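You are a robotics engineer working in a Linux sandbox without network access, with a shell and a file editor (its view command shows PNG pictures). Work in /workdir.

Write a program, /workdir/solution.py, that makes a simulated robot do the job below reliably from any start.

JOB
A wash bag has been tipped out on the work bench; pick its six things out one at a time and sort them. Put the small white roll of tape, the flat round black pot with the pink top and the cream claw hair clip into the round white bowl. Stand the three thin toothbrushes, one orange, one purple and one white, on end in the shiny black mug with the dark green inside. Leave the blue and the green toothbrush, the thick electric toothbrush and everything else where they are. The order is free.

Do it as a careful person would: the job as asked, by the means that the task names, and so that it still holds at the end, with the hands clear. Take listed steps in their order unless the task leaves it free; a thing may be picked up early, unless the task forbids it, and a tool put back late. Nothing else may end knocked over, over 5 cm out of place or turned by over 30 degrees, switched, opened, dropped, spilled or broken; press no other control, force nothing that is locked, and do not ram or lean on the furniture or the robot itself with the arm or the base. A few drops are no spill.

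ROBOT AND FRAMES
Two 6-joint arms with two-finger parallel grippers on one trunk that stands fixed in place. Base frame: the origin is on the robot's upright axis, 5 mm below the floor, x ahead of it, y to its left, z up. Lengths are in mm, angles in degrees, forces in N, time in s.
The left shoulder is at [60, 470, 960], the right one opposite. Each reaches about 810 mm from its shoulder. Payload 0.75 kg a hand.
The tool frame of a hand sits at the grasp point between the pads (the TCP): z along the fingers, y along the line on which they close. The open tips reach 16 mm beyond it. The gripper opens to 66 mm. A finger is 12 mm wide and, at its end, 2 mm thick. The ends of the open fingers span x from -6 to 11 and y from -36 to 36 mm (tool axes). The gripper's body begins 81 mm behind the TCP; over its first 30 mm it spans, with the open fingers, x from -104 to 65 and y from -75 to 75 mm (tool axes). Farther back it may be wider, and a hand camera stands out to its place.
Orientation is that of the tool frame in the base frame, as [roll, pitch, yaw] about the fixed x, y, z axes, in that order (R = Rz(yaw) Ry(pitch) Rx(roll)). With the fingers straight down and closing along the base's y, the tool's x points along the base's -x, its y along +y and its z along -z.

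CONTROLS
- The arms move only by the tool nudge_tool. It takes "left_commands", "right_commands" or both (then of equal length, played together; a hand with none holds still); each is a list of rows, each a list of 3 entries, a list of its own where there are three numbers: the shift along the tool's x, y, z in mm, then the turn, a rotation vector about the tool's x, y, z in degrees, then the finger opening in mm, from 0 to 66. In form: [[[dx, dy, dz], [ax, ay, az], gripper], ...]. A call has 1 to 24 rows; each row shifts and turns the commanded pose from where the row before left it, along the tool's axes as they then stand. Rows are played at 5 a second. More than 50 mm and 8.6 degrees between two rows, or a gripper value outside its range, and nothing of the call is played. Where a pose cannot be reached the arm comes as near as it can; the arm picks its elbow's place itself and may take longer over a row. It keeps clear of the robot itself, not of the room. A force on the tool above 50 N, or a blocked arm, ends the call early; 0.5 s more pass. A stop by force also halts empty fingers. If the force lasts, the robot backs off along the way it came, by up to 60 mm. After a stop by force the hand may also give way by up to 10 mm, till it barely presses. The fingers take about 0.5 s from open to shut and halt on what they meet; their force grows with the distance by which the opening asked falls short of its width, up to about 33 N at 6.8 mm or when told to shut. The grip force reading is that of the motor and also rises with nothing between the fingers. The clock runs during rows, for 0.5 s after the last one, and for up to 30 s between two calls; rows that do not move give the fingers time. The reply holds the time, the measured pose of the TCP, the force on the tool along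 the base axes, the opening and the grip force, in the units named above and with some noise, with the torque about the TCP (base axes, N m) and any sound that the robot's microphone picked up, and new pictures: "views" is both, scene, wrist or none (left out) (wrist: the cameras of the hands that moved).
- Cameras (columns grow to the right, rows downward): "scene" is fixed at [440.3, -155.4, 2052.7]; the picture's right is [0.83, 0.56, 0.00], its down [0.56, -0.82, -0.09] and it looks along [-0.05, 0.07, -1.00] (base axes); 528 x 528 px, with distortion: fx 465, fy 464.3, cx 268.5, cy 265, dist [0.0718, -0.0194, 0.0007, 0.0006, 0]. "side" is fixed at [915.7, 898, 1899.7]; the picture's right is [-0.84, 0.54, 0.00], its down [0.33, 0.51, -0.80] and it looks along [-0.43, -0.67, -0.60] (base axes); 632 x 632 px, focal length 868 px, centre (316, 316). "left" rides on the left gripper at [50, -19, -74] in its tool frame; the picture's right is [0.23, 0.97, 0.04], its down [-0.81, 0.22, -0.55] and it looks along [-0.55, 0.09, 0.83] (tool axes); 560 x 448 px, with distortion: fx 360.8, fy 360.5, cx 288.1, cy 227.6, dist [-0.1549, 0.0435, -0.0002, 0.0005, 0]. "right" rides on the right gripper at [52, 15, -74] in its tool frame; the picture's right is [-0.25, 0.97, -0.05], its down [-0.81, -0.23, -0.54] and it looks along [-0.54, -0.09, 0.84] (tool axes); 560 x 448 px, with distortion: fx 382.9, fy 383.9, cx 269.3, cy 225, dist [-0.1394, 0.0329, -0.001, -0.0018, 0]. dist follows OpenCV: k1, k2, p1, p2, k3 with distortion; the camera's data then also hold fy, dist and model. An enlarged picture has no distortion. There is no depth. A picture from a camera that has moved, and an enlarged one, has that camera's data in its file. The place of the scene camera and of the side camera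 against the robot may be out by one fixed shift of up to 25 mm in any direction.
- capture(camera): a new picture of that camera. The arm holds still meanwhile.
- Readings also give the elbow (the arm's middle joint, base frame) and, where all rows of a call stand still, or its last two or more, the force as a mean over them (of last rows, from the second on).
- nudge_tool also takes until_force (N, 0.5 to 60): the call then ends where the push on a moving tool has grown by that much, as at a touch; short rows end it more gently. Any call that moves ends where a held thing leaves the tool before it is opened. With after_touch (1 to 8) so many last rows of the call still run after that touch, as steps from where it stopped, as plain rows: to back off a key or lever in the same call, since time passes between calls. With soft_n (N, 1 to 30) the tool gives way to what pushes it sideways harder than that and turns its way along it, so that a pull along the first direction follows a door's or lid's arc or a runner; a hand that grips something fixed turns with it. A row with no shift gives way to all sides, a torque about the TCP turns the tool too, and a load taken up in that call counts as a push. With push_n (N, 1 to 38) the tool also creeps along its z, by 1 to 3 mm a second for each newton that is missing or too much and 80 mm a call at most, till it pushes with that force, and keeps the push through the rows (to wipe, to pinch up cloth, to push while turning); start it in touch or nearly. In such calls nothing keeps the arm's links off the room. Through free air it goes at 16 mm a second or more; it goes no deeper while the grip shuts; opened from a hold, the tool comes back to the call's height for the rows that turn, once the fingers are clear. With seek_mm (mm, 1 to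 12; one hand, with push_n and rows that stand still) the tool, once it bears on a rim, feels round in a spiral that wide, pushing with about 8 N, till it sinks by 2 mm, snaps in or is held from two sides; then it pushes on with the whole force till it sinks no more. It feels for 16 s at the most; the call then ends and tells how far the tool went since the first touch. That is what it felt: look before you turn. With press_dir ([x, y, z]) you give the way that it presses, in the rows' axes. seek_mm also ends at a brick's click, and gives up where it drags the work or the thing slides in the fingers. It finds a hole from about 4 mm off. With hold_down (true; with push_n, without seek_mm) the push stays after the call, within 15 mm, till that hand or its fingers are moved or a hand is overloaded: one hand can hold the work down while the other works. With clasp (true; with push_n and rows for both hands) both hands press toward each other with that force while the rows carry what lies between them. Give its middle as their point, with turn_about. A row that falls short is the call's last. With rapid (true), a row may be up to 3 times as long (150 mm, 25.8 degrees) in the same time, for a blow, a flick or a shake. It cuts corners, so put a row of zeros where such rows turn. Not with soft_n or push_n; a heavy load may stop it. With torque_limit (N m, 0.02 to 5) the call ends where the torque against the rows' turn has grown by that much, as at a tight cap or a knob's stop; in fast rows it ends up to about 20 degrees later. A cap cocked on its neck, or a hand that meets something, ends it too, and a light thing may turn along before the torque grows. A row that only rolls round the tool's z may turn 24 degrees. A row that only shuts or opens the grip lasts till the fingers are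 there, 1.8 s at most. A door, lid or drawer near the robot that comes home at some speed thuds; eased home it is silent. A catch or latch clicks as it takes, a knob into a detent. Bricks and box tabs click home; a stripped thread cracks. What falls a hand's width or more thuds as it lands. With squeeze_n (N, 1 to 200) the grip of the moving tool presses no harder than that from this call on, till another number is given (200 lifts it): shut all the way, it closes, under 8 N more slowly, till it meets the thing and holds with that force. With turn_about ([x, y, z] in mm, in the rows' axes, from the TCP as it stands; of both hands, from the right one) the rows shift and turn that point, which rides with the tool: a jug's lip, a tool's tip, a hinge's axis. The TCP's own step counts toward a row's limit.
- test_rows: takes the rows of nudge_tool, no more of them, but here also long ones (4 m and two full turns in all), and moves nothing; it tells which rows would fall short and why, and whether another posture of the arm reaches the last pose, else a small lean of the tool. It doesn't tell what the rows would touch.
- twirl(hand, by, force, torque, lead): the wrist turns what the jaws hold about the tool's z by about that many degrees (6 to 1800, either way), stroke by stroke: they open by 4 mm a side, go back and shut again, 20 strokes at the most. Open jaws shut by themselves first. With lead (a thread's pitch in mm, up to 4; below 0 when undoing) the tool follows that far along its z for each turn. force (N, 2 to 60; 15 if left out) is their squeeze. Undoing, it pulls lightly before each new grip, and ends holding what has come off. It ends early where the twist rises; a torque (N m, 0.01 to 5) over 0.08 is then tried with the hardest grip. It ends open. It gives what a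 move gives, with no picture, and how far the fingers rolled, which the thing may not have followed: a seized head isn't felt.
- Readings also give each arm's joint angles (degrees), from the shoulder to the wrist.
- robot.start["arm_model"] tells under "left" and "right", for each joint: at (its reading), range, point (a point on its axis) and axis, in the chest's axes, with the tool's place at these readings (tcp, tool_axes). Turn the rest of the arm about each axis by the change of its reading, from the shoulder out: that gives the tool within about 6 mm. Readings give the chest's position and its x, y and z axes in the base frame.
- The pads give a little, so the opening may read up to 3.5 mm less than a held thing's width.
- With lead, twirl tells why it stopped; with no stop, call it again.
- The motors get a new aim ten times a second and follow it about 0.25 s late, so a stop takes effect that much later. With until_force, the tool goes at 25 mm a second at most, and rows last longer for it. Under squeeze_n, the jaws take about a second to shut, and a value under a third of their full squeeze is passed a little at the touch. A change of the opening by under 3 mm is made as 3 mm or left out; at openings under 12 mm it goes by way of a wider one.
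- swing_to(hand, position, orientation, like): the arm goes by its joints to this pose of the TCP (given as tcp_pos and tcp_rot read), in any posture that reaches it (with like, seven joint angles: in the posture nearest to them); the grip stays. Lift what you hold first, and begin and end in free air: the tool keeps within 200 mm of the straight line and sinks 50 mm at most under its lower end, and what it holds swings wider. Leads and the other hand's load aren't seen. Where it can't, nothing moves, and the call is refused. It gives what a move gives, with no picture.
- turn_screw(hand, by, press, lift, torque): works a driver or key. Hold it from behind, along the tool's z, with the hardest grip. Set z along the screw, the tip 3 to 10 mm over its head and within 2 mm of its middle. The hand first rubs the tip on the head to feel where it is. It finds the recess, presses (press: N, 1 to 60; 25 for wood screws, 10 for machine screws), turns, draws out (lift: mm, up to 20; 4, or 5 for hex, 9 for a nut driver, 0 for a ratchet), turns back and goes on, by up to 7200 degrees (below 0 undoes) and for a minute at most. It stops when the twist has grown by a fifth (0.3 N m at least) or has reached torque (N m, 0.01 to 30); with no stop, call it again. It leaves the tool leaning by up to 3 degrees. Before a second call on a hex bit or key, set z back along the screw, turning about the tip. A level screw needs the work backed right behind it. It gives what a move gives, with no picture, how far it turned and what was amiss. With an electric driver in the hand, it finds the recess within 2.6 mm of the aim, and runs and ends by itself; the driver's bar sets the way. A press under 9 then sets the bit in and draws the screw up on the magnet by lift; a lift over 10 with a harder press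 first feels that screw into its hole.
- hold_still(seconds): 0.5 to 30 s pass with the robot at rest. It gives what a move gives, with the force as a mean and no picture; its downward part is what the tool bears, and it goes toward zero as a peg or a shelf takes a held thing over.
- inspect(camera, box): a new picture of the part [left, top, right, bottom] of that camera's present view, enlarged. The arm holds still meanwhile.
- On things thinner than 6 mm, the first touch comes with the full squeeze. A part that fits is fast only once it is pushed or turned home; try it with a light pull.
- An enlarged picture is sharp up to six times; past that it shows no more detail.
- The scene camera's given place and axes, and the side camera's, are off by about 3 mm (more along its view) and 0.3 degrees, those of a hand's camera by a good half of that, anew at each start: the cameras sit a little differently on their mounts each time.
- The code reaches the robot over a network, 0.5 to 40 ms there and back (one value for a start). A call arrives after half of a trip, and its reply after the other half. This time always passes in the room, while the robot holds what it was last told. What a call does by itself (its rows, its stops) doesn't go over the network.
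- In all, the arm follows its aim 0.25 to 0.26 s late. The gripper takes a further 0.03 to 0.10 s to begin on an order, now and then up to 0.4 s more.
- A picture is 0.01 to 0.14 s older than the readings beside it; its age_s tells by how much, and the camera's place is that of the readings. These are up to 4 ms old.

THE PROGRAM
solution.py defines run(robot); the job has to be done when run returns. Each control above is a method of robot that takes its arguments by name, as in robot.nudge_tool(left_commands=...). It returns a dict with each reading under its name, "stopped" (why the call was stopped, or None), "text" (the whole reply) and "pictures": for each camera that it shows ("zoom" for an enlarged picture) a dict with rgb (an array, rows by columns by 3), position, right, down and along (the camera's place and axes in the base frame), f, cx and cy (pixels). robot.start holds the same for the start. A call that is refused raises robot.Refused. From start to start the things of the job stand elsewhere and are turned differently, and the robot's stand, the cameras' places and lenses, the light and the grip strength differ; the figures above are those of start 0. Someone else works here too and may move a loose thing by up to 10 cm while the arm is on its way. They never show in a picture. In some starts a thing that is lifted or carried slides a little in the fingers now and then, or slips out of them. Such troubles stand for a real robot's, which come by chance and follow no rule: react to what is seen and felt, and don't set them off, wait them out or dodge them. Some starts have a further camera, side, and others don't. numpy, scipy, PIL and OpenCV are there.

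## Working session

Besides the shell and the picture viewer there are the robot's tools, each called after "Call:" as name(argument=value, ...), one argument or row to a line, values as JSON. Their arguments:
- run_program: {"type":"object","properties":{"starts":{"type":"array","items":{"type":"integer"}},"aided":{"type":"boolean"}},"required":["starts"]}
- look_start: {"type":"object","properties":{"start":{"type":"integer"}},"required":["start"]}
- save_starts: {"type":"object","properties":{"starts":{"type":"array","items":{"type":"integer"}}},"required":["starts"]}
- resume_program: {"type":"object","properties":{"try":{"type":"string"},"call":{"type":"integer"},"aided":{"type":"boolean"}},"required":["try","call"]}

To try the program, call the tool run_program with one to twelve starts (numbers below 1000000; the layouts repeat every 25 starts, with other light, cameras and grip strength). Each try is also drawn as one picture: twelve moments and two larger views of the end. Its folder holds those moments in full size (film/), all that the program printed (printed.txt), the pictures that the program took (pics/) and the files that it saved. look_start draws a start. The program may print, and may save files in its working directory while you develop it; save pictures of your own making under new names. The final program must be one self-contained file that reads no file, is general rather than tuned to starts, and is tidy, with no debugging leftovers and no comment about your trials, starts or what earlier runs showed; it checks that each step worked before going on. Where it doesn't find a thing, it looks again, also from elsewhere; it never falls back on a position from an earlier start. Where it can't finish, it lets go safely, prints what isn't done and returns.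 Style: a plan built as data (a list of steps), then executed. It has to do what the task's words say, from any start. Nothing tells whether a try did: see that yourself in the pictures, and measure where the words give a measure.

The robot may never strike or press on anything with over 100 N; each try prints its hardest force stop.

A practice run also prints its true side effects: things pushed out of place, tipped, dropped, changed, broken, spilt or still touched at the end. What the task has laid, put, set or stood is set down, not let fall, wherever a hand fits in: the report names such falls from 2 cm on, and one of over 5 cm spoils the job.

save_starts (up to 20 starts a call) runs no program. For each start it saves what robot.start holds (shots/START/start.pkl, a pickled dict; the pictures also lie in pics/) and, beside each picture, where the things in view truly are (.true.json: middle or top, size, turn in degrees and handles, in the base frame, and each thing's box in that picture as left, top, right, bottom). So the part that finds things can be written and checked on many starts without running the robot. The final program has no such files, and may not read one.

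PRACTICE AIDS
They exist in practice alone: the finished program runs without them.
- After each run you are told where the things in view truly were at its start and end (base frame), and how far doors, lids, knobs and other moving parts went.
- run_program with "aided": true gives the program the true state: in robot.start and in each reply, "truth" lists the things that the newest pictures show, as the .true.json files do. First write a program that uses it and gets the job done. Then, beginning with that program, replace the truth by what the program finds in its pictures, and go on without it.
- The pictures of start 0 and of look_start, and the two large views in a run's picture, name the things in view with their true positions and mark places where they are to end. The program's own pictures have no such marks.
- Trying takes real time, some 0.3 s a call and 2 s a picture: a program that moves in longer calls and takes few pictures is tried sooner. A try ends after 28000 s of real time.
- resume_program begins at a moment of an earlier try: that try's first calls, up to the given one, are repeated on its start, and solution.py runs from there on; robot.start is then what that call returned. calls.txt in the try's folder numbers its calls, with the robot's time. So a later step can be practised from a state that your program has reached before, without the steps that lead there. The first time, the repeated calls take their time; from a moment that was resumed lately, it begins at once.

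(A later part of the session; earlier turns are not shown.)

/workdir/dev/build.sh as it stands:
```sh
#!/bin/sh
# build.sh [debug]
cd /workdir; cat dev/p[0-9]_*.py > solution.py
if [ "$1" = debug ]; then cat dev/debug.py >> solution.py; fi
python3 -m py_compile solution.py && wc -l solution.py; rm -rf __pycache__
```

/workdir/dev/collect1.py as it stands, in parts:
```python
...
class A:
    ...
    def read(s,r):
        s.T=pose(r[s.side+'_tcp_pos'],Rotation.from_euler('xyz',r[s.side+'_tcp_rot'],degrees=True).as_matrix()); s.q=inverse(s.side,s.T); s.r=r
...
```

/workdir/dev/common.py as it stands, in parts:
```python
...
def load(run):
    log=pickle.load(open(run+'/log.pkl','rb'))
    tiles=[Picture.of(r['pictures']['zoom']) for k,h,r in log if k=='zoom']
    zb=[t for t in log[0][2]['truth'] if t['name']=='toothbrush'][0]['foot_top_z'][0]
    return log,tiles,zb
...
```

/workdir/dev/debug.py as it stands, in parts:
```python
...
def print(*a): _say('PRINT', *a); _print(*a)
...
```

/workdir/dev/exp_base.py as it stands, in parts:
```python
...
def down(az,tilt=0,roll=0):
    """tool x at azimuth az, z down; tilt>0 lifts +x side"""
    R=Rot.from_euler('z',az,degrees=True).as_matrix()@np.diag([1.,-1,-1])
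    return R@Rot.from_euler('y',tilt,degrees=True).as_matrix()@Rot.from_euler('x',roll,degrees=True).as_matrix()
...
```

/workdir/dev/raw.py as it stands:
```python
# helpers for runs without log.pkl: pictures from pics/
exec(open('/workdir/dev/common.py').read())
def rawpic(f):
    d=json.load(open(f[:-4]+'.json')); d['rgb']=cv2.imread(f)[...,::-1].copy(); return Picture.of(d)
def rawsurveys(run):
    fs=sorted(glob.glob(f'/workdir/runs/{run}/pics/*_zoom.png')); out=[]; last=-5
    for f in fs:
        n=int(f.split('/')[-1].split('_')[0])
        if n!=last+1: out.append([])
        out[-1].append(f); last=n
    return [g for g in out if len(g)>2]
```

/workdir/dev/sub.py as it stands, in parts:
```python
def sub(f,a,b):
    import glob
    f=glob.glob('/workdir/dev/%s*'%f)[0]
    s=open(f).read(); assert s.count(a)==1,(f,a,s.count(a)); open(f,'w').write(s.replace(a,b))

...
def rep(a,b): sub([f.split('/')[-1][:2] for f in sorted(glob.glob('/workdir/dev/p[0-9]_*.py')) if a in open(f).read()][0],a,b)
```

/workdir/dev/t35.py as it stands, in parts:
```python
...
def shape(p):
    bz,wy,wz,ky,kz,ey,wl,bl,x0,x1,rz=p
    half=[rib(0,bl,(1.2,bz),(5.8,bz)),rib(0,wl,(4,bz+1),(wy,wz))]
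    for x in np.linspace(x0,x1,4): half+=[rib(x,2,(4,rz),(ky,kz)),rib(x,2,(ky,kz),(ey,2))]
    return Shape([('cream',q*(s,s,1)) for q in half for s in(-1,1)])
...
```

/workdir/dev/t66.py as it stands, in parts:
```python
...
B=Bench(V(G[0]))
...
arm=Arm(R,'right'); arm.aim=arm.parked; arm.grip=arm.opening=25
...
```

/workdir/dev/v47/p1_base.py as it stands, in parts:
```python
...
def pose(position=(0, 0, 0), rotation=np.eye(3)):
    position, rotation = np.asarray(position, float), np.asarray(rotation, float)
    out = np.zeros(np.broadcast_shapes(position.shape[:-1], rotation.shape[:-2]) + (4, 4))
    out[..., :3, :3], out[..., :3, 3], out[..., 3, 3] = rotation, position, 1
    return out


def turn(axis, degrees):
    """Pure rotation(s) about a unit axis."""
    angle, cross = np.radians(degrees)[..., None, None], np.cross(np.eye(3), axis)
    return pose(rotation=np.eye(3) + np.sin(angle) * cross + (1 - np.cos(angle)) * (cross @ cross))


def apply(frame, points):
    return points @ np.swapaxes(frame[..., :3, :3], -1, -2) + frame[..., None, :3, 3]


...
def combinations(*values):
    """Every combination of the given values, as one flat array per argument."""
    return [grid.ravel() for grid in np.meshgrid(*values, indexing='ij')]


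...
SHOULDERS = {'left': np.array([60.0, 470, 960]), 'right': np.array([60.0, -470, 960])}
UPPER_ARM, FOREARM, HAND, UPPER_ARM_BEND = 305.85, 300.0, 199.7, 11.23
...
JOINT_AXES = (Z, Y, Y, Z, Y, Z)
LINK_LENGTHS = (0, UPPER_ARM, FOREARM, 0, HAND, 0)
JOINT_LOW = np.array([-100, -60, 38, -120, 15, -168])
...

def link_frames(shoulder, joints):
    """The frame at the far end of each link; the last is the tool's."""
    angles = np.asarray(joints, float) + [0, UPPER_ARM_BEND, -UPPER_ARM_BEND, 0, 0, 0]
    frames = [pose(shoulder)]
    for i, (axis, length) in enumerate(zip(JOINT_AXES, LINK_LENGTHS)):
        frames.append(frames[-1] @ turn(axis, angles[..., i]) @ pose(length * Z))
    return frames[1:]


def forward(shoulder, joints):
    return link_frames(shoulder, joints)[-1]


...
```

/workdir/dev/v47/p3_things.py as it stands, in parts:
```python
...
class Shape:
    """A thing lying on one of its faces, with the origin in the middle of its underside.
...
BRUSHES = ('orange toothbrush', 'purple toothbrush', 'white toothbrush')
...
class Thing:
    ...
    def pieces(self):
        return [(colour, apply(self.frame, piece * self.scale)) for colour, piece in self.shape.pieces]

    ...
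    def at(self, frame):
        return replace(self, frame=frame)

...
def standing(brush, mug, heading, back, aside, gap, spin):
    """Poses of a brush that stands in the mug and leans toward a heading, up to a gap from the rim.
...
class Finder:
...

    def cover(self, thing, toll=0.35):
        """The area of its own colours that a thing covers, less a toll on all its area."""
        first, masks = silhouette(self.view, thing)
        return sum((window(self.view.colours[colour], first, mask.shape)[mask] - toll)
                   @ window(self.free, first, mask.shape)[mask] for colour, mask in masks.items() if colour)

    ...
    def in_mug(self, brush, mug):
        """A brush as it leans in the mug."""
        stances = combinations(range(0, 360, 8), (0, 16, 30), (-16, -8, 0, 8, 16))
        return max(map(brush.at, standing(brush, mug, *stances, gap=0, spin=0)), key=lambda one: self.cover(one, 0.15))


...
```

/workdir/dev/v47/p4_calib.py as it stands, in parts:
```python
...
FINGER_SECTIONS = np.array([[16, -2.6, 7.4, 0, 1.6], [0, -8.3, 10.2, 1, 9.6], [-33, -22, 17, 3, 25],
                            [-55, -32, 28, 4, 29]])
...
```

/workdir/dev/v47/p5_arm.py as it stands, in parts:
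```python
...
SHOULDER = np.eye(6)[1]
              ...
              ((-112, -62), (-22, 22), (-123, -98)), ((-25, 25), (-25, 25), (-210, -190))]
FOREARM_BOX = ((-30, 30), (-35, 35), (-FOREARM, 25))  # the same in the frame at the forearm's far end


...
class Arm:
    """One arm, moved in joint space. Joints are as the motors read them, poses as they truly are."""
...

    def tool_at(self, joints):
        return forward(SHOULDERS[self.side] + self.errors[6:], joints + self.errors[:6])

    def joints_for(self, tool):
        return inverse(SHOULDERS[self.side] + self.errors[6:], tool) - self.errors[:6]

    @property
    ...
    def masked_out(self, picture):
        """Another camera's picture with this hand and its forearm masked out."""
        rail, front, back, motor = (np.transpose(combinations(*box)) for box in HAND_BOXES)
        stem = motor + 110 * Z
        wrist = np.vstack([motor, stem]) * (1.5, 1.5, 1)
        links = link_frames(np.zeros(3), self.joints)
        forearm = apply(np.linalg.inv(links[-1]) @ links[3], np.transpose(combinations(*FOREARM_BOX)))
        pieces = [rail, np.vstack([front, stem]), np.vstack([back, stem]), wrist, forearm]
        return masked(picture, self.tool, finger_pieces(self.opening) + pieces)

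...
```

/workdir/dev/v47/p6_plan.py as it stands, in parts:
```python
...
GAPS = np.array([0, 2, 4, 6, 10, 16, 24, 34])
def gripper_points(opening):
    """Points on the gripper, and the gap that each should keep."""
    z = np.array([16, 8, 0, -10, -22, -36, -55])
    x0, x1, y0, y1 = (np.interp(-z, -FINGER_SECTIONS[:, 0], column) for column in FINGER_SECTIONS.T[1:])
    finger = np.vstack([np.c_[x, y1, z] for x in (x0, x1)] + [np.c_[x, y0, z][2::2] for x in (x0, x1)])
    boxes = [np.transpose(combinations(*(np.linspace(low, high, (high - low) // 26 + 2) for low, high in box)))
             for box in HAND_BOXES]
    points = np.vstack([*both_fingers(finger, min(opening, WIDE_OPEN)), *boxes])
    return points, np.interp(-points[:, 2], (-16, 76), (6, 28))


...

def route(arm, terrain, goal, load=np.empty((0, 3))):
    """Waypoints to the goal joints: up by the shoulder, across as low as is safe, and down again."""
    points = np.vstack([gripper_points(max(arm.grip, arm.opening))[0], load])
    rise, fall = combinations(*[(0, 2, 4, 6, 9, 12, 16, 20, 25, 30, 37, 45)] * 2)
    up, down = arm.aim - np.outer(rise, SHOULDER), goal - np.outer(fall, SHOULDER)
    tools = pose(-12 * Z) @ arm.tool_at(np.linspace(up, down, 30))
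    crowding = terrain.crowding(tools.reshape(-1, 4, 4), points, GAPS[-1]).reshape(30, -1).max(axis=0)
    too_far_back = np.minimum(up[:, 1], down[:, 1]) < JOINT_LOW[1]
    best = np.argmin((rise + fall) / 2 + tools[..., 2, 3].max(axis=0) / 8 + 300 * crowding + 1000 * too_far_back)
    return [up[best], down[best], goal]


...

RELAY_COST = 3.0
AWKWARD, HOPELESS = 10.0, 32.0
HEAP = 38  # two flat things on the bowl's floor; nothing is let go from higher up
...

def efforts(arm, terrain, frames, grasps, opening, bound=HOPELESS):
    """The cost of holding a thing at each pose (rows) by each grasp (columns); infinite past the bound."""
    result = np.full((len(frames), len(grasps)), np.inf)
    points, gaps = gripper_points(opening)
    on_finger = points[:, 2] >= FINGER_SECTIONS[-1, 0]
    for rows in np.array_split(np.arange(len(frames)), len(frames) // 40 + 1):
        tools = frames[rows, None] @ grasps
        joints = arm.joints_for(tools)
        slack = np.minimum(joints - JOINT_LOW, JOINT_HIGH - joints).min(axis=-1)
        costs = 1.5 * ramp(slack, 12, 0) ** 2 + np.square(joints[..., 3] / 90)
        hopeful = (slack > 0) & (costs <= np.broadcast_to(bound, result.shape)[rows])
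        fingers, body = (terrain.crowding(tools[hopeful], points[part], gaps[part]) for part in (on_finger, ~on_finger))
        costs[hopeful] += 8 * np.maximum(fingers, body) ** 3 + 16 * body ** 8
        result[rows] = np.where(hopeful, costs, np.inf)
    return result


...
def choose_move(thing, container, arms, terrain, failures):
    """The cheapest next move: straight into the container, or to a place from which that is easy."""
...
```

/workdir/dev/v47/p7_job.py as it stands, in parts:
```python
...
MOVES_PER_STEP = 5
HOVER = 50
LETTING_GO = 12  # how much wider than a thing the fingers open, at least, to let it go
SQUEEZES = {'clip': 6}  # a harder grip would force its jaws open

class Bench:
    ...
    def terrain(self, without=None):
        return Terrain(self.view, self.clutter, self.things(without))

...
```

```bash
cd /workdir && cat dev/sub.py; cat dev/t42.py; (OMP_NUM_THREADS=1 python3 dev/t43.py x > /tmp/t43_old.txt 2>&1 &) ; sleep 8; cat > /tmp/e.py <<'EOF'
exec(open('dev/sub.py').read())
rep('''        stances = combinations(range(0, 360, 8), (0, 16, 30), (-16, -8, 0, 8, 16))
        return max(map(brush.at, standing(brush, mug, *stances, gap=0, spin=0)), key=lambda one: self.cover(one, 0.15))
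''','''        heading, out, askew = combinations(range(0, 360, 6), (0.7, 0.35), np.radians(range(-60, 61, 12)))
        stances = standing(brush, mug, heading, *(out * mug.radius * [np.cos(askew), np.sin(askew)]), gap=0, spin=0)
        upper_part = replace(brush, shape=Shape(brush.shape.pieces[1:]))
        return brush.at(max(stances, key=lambda stance: self.cover(upper_part.at(stance))))
''')
rep('"""A brush as it leans in the mug."""','"""A brush as it leans on the mug\'s rim; its foot is mostly hidden."""')
rep("def cover(self, thing, toll=0.35):","def cover(self, thing):")
rep("mask.shape)[mask] - toll)","mask.shape)[mask] - 0.35)")
rep('''    def tool_at(self, joints):
        return forward(SHOULDERS[self.side] + self.errors[6:], joints + self.errors[:6])
''','''    def tool_at(self, joints):
        return forward(SHOULDERS[self.side] + self.errors[6:], joints + self.errors[:6])

    def forearm_at(self, joints):
        return forward(SHOULDERS[self.side] + self.errors[6:], joints + self.errors[:6], links=3)
''')
rep('''def link_frames(shoulder, joints):
    """The frame at the far end of each link; the last is the tool's."""
    angles = np.asarray(joints, float) + [0, UPPER_ARM_BEND, -UPPER_ARM_BEND, 0, 0, 0]
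    frames = [pose(shoulder)]
    for i, (axis, length) in enumerate(zip(JOINT_AXES, LINK_LENGTHS)):
        frames.append(frames[-1] @ turn(axis, angles[..., i]) @ pose(length * Z))
    return frames[1:]


def forward(shoulder, joints):
    return link_frames(shoulder, joints)[-1]
''','''def forward(shoulder, joints, links=6):
    """The frame at the far end of so many links; that of all six is the tool's."""
    angles = np.asarray(joints, float) + [0, UPPER_ARM_BEND, -UPPER_ARM_BEND, 0, 0, 0]
    frame = pose(shoulder)
    for i in range(links):
        frame = frame @ turn(JOINT_AXES[i], angles[..., i]) @ pose(LINK_LENGTHS[i] * Z)
    return frame
''')
rep('''        links = link_frames(np.zeros(3), self.joints)
        forearm = apply(np.linalg.inv(links[-1]) @ links[3], np.transpose(combinations(*FOREARM_BOX)))
''','''        forearm = apply(np.linalg.inv(self.tool) @ self.forearm_at(self.joints), FOREARM_POINTS)
''')
rep('''FOREARM_BOX = ((-30, 30), (-35, 35), (-FOREARM, 25))  # the same in the frame at the forearm's far end
''','''# The forearm's edges, in the frame at its far end; x points down.
FOREARM_POINTS = np.transpose(combinations((-30, 30), (-32, 32), range(-300, 26, 25)))
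''')
rep('''def route(arm, terrain, goal''','''def forearm_crowding(arm, terrain, joints):
    return terrain.crowding(arm.forearm_at(joints), FOREARM_POINTS[FOREARM_POINTS[:, 0] > 0], GAPS[-1])


def route(arm, terrain, goal''')
rep('''    tools = pose(-12 * Z) @ arm.tool_at(np.linspace(up, down, 30))
    crowding = terrain.crowding(tools.reshape(-1, 4, 4), points, GAPS[-1]).reshape(30, -1).max(axis=0)
    too_far_back = np.minimum(up[:, 1], down[:, 1]) < JOINT_LOW[1]
    best = np.argmin((rise + fall) / 2 + tools[..., 2, 3].max(axis=0) / 8 + 300 * crowding + 1000 * too_far_back)
''','''    joints = np.linspace(up, down, 30).reshape(-1, 6)
    tools = pose(-12 * Z) @ arm.tool_at(joints)
    crowding = np.maximum(terrain.crowding(tools, points, GAPS[-1]), forearm_crowding(arm, terrain, joints))
    highest, tightest = (along.reshape(30, -1).max(axis=0) for along in (tools[:, 2, 3], crowding))
    too_far_back = np.minimum(up[:, 1], down[:, 1]) < JOINT_LOW[1]
    best = np.argmin((rise + fall) / 2 + highest / 8 + 300 * tightest + 1000 * too_far_back)
''')
rep('''def efforts(arm, terrain, frames, grasps, opening, bound=HOPELESS):
    """The cost of holding a thing at each pose (rows) by each grasp (columns); infinite past the bound."""
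    result = np.full((len(frames), len(grasps)), np.inf)
    points, gaps = gripper_points(opening)
    on_finger = points[:, 2] >= FINGER_SECTIONS[-1, 0]
''','''def risks(arm, terrain, joints, opening):
    """The cost of what the arm comes near at some joints, and on the arc by which the shoulder lowers it there."""
    points, gaps = gripper_points(opening)
    on_body = points[:, 2] < FINGER_SECTIONS[-1, 0]
    there, coming = arm.tool_at(joints), pose(-HOVER * Z) @ arm.tool_at(joints - 13 * SHOULDER)
    fingers = terrain.crowding(there, points[~on_body], gaps[~on_body])
    body = np.max([forearm_crowding(arm, terrain, joints)]
                  + [terrain.crowding(tools, points[on_body], gaps[on_body]) for tools in (there, coming)], axis=0)
    return 8 * np.maximum(fingers, body) ** 3 + 16 * body ** 8


def efforts(arm, terrain, frames, grasps, opening, bound=HOPELESS):
    """The cost of holding a thing at each pose (rows) by each grasp (columns); infinite past the bound."""
    result = np.full((len(frames), len(grasps)), np.inf)
''')
rep('''        tools = frames[rows, None] @ grasps
        joints = arm.joints_for(tools)
''','''        joints = arm.joints_for(frames[rows, None] @ grasps)
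''')
rep('''        fingers, body = (terrain.crowding(tools[hopeful], points[part], gaps[part]) for part in (on_finger, ~on_finger))
        costs[hopeful] += 8 * np.maximum(fingers, body) ** 3 + 16 * body ** 8
''','''        costs[hopeful] += risks(arm, terrain, joints[hopeful], opening)
''')
rep("(-16, 76), (6, 28))","(-16, 55, 76), (6, 23, 34))")
rep("HOVER = 50\n","")
rep("RELAY_COST = 3.0\n","HOVER = 50\nRELAY_COST = 3.0\n")
EOF
python3 /tmp/e.py && sh dev/build.sh && OMP_NUM_THREADS=1 timeout 560 python3 dev/t43.py x > /tmp/t43_new.txt 2>&1; cat /tmp/t43_old.txt; echo; cat /tmp/t43_new.txt
```

```text
def sub(f,a,b):
    import glob
    f=glob.glob('/workdir/dev/%s*'%f)[0]
    s=open(f).read(); assert s.count(a)==1,(f,a,s.count(a)); open(f,'w').write(s.replace(a,b))

def between(f,a,b,new):
    import glob
    f=glob.glob('/workdir/dev/%s*'%f)[0]; s=open(f).read(); i=s.index(a); j=s.index(b,i) if b else len(s); open(f,'w').write(s[:i]+new+s[j:])
import glob
def rep(a,b): sub([f.split('/')[-1][:2] for f in sorted(glob.glob('/workdir/dev/p[0-9]_*.py')) if a in open(f).read()][0],a,b)
# Monte Carlo: a thing moved by 60..100 mm -> cheapest pick
exec(open('/workdir/dev/st.py').read())
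ST=pickle.load(open('/workdir/dev/states.pkl','rb'))
def setup(L):
    s=ST[L]
    class R: start=s['start']
    arms=[Arm(R,x) for x in SHOULDERS]
    for a,e in zip(arms,s['errors']): a.errors=e
    return arms,s['view'],{x[0]:mk(x) for x in s['things']},s['clutter']
def moved(th,ter,v,rng):
    for _ in range(30):
        a=rng.uniform(0,6.283); d=rng.uniform(60,100); m=th.nudged(d*np.cos(a),d*np.sin(a)); c=m.cloud(8); i=ter.index(c)
        if (ter.widened[i][:,4]<10).all() and v.bench[::2,::2][i].all(): return m
if __name__=='__main__':
    res={}
    for L in sorted(ST):
        arms,v,T,cl=setup(L); rng=np.random.default_rng(L)
        for st in PLAN:
            th=T.pop(st.thing); ter=Terrain(v,cl,list(T.values()))
            for _ in range(10):
                m=moved(th,ter,v,rng)
                if m is None: continue
                g=grasps_for(m); c=[pick_costs(a,ter,m,g,[]) for a in arms]
                res.setdefault(st.thing,[]).append((min(np.min(x) for x in c),L,m.place[:2].round()))
    for n,r in res.items():
        c=np.array([x[0] for x in r]); print(n,len(c),'>6: %d >12: %d >26: %d'%tuple((c>k).sum() for k in (6,12,26)),[(x[1],*x[2].astype(int).tolist(),'%.0f'%x[0]) for x in r if x[0]>26][:8])
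1580 solution.py
13 tapeF0 5 pick0.2/0.0 put0.7/0.6
20 tapeF0 5 pick0.0/0.0 put0.7/0.6
x moves 201 cpu/move 2.2

13 tapeF0 5 pick0.2/0.0 put0.7/0.6
```

```bash
cd /workdir; (OMP_NUM_THREADS=1 python3 dev/t43.py x > /tmp/t43_new.txt 2>&1 &); cat dev/t64.py; ls runs/039_start724/pics | grep -v json | tr '\n' ' ' | sed 's/.png//g; s/_zoom/z/g'
```

```text
# t64.py RUN level: containers at each survey of a non-debug run
exec(open('/workdir/dev/raw.py').read())
run=sys.argv[1]; lv=float(sys.argv[2]); last={}; ims=[]
calls=[l.split() for l in open(f'/workdir/runs/{run}/calls.txt')]
ends=[c[0] for i,c in enumerate(calls) if c[3]=='inspect' and calls[i-1][3]=='inspect' and (i+1==len(calls) or calls[i+1][3]!='inspect')]
for g,e in zip(rawsurveys(run),ends):
    v=BenchView([rawpic(f) for f in g],lv); o=[]
    for n in CONTAINERS:
        l,c=Finder(v,np.zeros(v.seen.shape,bool)).find(n,last.get(n),True); last[n]=c; o.append(c.place[:2].round())
    print(g[0].split('/')[-1],'call',e,*o)
    im=bgr(v)[60:460,100:950].copy(); cv2.putText(im,e,(5,30),0,1,(0,255,255),2); ims.append(cv2.resize(im,None,fx=.5,fy=.5,interpolation=cv2.INTER_AREA))
ims+=[0*ims[0]]*(-len(ims)%3)
cv2.imwrite('/tmp/c.png',np.vstack([np.hstack(ims[j:j+3]) for j in range(0,len(ims),3)]))
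000_left 000_right 000_scene 000_side 003z 004z 005z 006z 007z 008z 009z 010z 011z 012z 013z 016_left 018_left 021_left 023_left 028_right 030_right 033_right 035_right 041_scene 045z 046z 047z 048z 049z 050z 051z 052z 053z 054z 055z 058_scene 059_right 077z 078z 079z 080z 081z 082z 083z 084z 085z 086z 087z 090_scene 091_left 100z 101_left 111z 112z 113z 114z 115z 116z 117z 118z 119z 120z 122z 126_scene 127_left 130z 131z 132z 133z 134z 135z 136z 137z 138z 139z 140z 143_scene 144_left 154z 155_left 166z 167z 168z 169z 170z 171z 172z 173z 174z 175z 176z 179_left 181_left 183_left 185_left 189_right 191_right 195_scene 196_right 204z 205_right 216z 217z 218z 219z 220z 221z 222z 223z 224z 225z 226z 229_scene 230_right 240z 241_right 249z 250_right 263z 264z 265z 266z 267z 268z 269z 270z 271z 272z 273z 276_scene 277_right 286z 287_right 298z 299z 300z 301z 302z 303z 304z 305z 306z 307z 308z 311_scene 312_right 319z 320_right 331z 332z 333z 334z 335z 336z 337z 338z 339z 340z 341z 343_scene 344_right 360z 361z 362z 363z 364z 365z 366z 367z 368z 369z 370z 372_scene 373_left 381z 382_left 393z 394z 395z 396z 397z 398z 399z 400z 401z 402z 403z 
```

View /workdir/runs/039_start724/film.png

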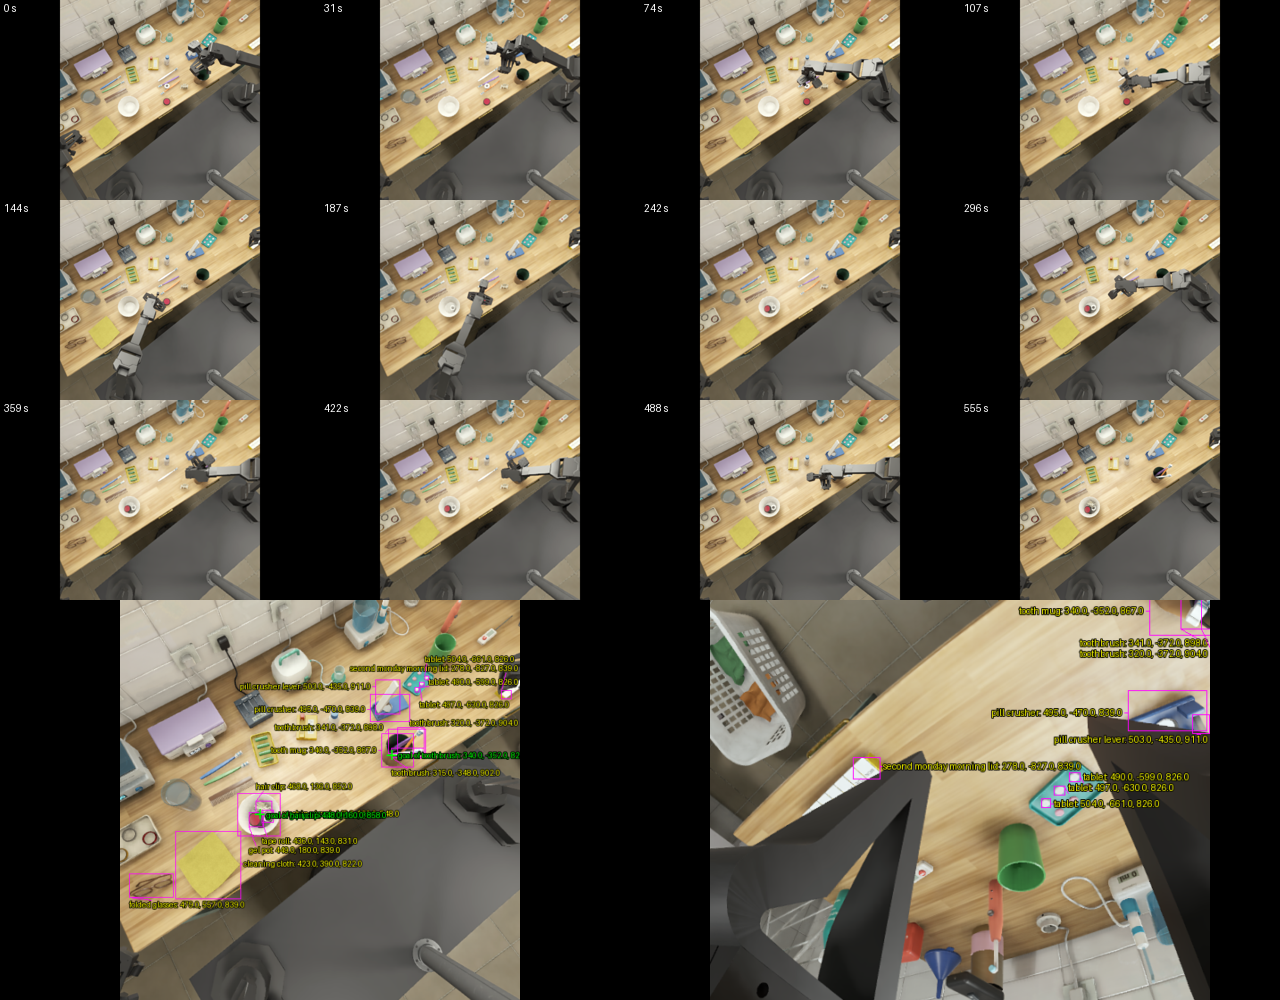

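```bash
cd /workdir && OMP_NUM_THREADS=1 python3 - <<'EOF'
exec(open('/workdir/dev/t66.py').read().split('class R')[0])
class R: start=pickle.load(open('/workdir/shots/21/start.pkl','rb'))
arms=[Arm(R,s) for s in SHOULDERS]
T=B.terrain(without=BRUSHES[2]); q=np.array([[35.2,46.1,50.5,21.1,70.1,116.9]])
print('old grasp risk',risks(arms[1],T,q,25))
import cProfile,pstats
pr=cProfile.Profile(); pr.enable(); m=choose_move(B.loose[BRUSHES[2]],B.loose['mug'],arms,T,[]); pr.disable(); pstats.Stats(pr).sort_stats('cumtime').print_stats(10)
q=m.arm.joints_for(m.thing.frame@m.approach); print(m.cost,m.arm.side,m.container and 1,q,risks(m.arm,T,q[None],25), risks(m.arm,T,m.arm.joints_for(m.goal@m.grasp)[None],25))
EOF
sleep 480; cat /tmp/t43_new.txt
```

```text
bowl False [378. 159. 897.] top [458. 174. 964.]
mug False [ 522. -301.  897.] top [ 563. -323.  998.]
white toothbrush False [514. -62. 897.] top [521.   3. 912.]
tape True [378. 159. 901.] top [399. 159. 918.]
pot True [378. 159. 918.] top [378. 159. 937.]
clip True [378. 159. 937.] top [393. 148. 981.]
orange toothbrush True [ 501. -283.  974.] top [ 480. -245. 1059.]
purple toothbrush True [ 501. -283.  974.] top [ 480. -246. 1058.]
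old grasp risk [9.3]
         296226 function calls (296156 primitive calls) in 6.579 seconds

   Ordered by: cumulative time
   List reduced from 184 to 10 due to restriction <10>

   ncalls  tottime  percall  cumtime  percall filename:lineno(function)
        1    0.002    0.002    6.579    6.579 /workdir/dev/p6_plan.py:205(choose_move)
       40    0.113    0.003    6.555    0.164 /workdir/dev/p6_plan.py:180(efforts)
       98    0.016    0.000    5.456    0.056 /workdir/dev/p6_plan.py:169(risks)
      393    1.590    0.004    4.735    0.012 /workdir/dev/p6_plan.py:62(crowding)
     2332    1.347    0.001    1.347    0.001 {method 'reduce' of 'numpy.ufunc' objects}
      666    0.651    0.001    1.154    0.002 /workdir/dev/p6_plan.py:58(index)
       98    0.012    0.000    0.803    0.008 /workdir/dev/p5_arm.py:47(joints_for)
       98    0.330    0.003    0.791    0.008 /workdir/dev/p1_base.py:92(inverse)


5.308806145734804 right None [ 36.5  47.9  46.5  22.3  69.6 -56.4] [0.2] [0.]
13 tapeF0 5 pick0.2/0.0 put0.7/0.6
```

```bash
cd /workdir && while pgrep -f t43.py >/dev/null; do sleep 5; [ $((n+=1)) -gt 110 ] && break; done; cat /tmp/t43_new.txt; sh dev/build.sh debug
```

```text
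13 tapeF0 5 pick0.2/0.0 put0.7/0.6
20 tapeF0 5 pick0.0/0.0 put0.7/0.6
x moves 200 cpu/move 3.8
1647 solution.py
```

Call:
run_program(
  starts=[721,724,709,223,323,1023,321,34],
  aided=true,
)

```text
start 721: the simulator could not run this start; take another

start 724: the simulator could not run this start; take another

start 709: the simulator could not run this start; take another

start 223: the simulator could not run this start; take another

start 323: the simulator could not run this start; take another

start 1023: the simulator could not run this start; take another

start 321: the simulator could not run this start; take another

start 34: the simulator could not run this start; take another
```

```bash
cd /workdir; df -h /workdir /tmp | cat; du -sh runs shots /tmp 2>/dev/null; free -m; ps aux --sort=-%mem | head -5 | cut -c1-150; ls runs | tail -3; ls -la runs/047* 2>/dev/null | head
```

```text
Filesystem      Size  Used Avail Use% Mounted on
/dev/vda        252G   16G   67G  19% /
/dev/vda        252G   16G   67G  19% /
13G	runs
404M	shots
870M	/tmp
               total        used        free      shared  buff/cache   available
Mem:            3983         360        3394          13         485        3622
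Swap:              0           0           0
USER       PID %CPU %MEM    VSZ   RSS TTY      STAT START   TIME COMMAND
root         1  0.3  0.3  66916 14572 ?        S<Ll 04:11   3:26 /process_api --firecracker-init --addr 0.0.0.0:2024 --max-ws-buffer-size 32768 --bloc
agent    13545  0.0  0.1   7112  4208 ?        R    20:17   0:00 ps aux --sort=-%mem
agent      449  0.0  0.0   6272  3636 ?        Ss   04:11   0:00 bash /dev/fd/3
044_start721
045_start721
046_start721
```

Call:
run_program(
  starts=[721],
  aided=true,
)

```text
start 721: the program ran to its end; ended at 379 s after 239 calls; force stops 0; side effects: none; picture: runs/048_start721/film.png
truly, at the start (base frame, mm): tape roll middle [465.0, -34.0, 912.0], turned 92.0 degrees; washing bowl middle [383.0, 155.0, 927.0], turned -82.0 degrees; gel pot middle [333.0, -34.0, 904.0], turned 19.0 degrees; hair clip middle [366.0, -210.0, 915.0], turned 146.0 degrees; toothbrush middle [513.0, -64.0, 902.0], turned 88.0 degrees; tooth mug middle [521.0, -298.0, 946.0], turned 80.0 degrees; toothbrush middle [479.0, -52.0, 902.0], turned 88.0 degrees; toothbrush middle [443.0, -66.0, 902.0], turned 94.0 degrees; fifth hair clip jaw middle [377.0, -199.0, 915.0], turned to -0.0 degrees (shut 0.0, open 45.0); cleaning cloth middle [403.0, 538.0, 897.0], its own corners [[502.0, 474.0, 897.0], [469.0, 632.0, 897.0], [310.0, 602.0, 897.0], [343.0, 443.0, 898.0]], 100% lying open; folded glasses middle [443.0, 723.0, 915.0], turned -98.0 degrees; comb middle [575.0, 339.0, 896.0], turned -116.0 degrees; water jug middle [653.0, 559.0, 957.0], turned 85.0 degrees; scarf ring middle [596.0, 671.0, 902.0], turned 92.0 degrees; saline bottle cap middle [690.0, -240.0, 1003.0], turned -56.0 degrees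; battery drawer middle [473.0, 572.0, 757.0], slid to 0.0 (shut 0.0, open 340.0)
truly, at the end (base frame, mm): tape roll middle [362.0, 153.0, 907.0], turned -29.0 degrees; washing bowl middle [382.0, 155.0, 927.0], turned -82.0 degrees; gel pot middle [356.0, 157.0, 925.0], turned -106.0 degrees; hair clip middle [408.0, 148.0, 924.0], turned 72.0 degrees; toothbrush middle [500.0, -284.0, 981.0], turned 108.0 degrees; tooth mug middle [520.0, -297.0, 946.0], turned 80.0 degrees; toothbrush middle [513.0, -278.0, 979.0], turned 104.0 degrees; toothbrush middle [528.0, -275.0, 980.0], turned 102.0 degrees; cleaning cloth middle [403.0, 538.0, 897.0], its own corners [[502.0, 474.0, 897.0], [469.0, 632.0, 897.0], [310.0, 602.0, 897.0], [343.0, 443.0, 898.0]], 100% lying open; second monday morning lid middle [393.0, -782.0, 916.0], turned to -0.0 degrees (shut 0.0, open 115.0); second tuesday morning lid middle [396.0, -811.0, 916.0], turned to -0.0 degrees (shut 0.0, open 115.0); second wednesday morning lid middle [398.0, -839.0, 916.0], turned to -0.0 degrees (shut 0.0, open 115.0); second thursday morning lid middle [401.0, -868.0, 916.0], turned to -0.0 degrees (shut 0.0, open 115.0); tablet middle [579.0, -510.0, 901.0], turned -79.0 degrees; tablet middle [585.0, -540.0, 901.0], turned -79.0 degrees; tablet middle [591.0, -571.0, 901.0], turned -79.0 degrees
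truly, parts that move: fifth hair clip jaw turns from 0 (shut) to 45 (open) degrees: -0 at the start, -0 to -0 on the way, -0 at the end; battery drawer slides from 0 (shut) to 340 (open) mm: 0 at the start, 0 to 0 on the way, 0 at the end; second monday morning lid turns from 0 (shut) to 115 (open) degrees: -0 at the start, -0 to -0 on the way, -0 at the end; second tuesday morning lid turns from 0 (shut) to 115 (open) degrees: -0 at the start, -0 to -0 on the way, -0 at the end; second wednesday morning lid turns from 0 (shut) to 115 (open) degrees: -0 at the start, -0 to -0 on the way, -0 at the end; second thursday morning lid turns from 0 (shut) to 115 (open) degrees: -0 at the start, -0 to -0 on the way, -0 at the end; battery tester slider slides from 0 (shut) to 14 (open) mm: -0 at the start, -0 to -0 on the way, -0 at the end; pill crusher lever turns from -75 (shut) to 0 (open) degrees: -75 at the start, -75 to -75 on the way, -75 at the end
```

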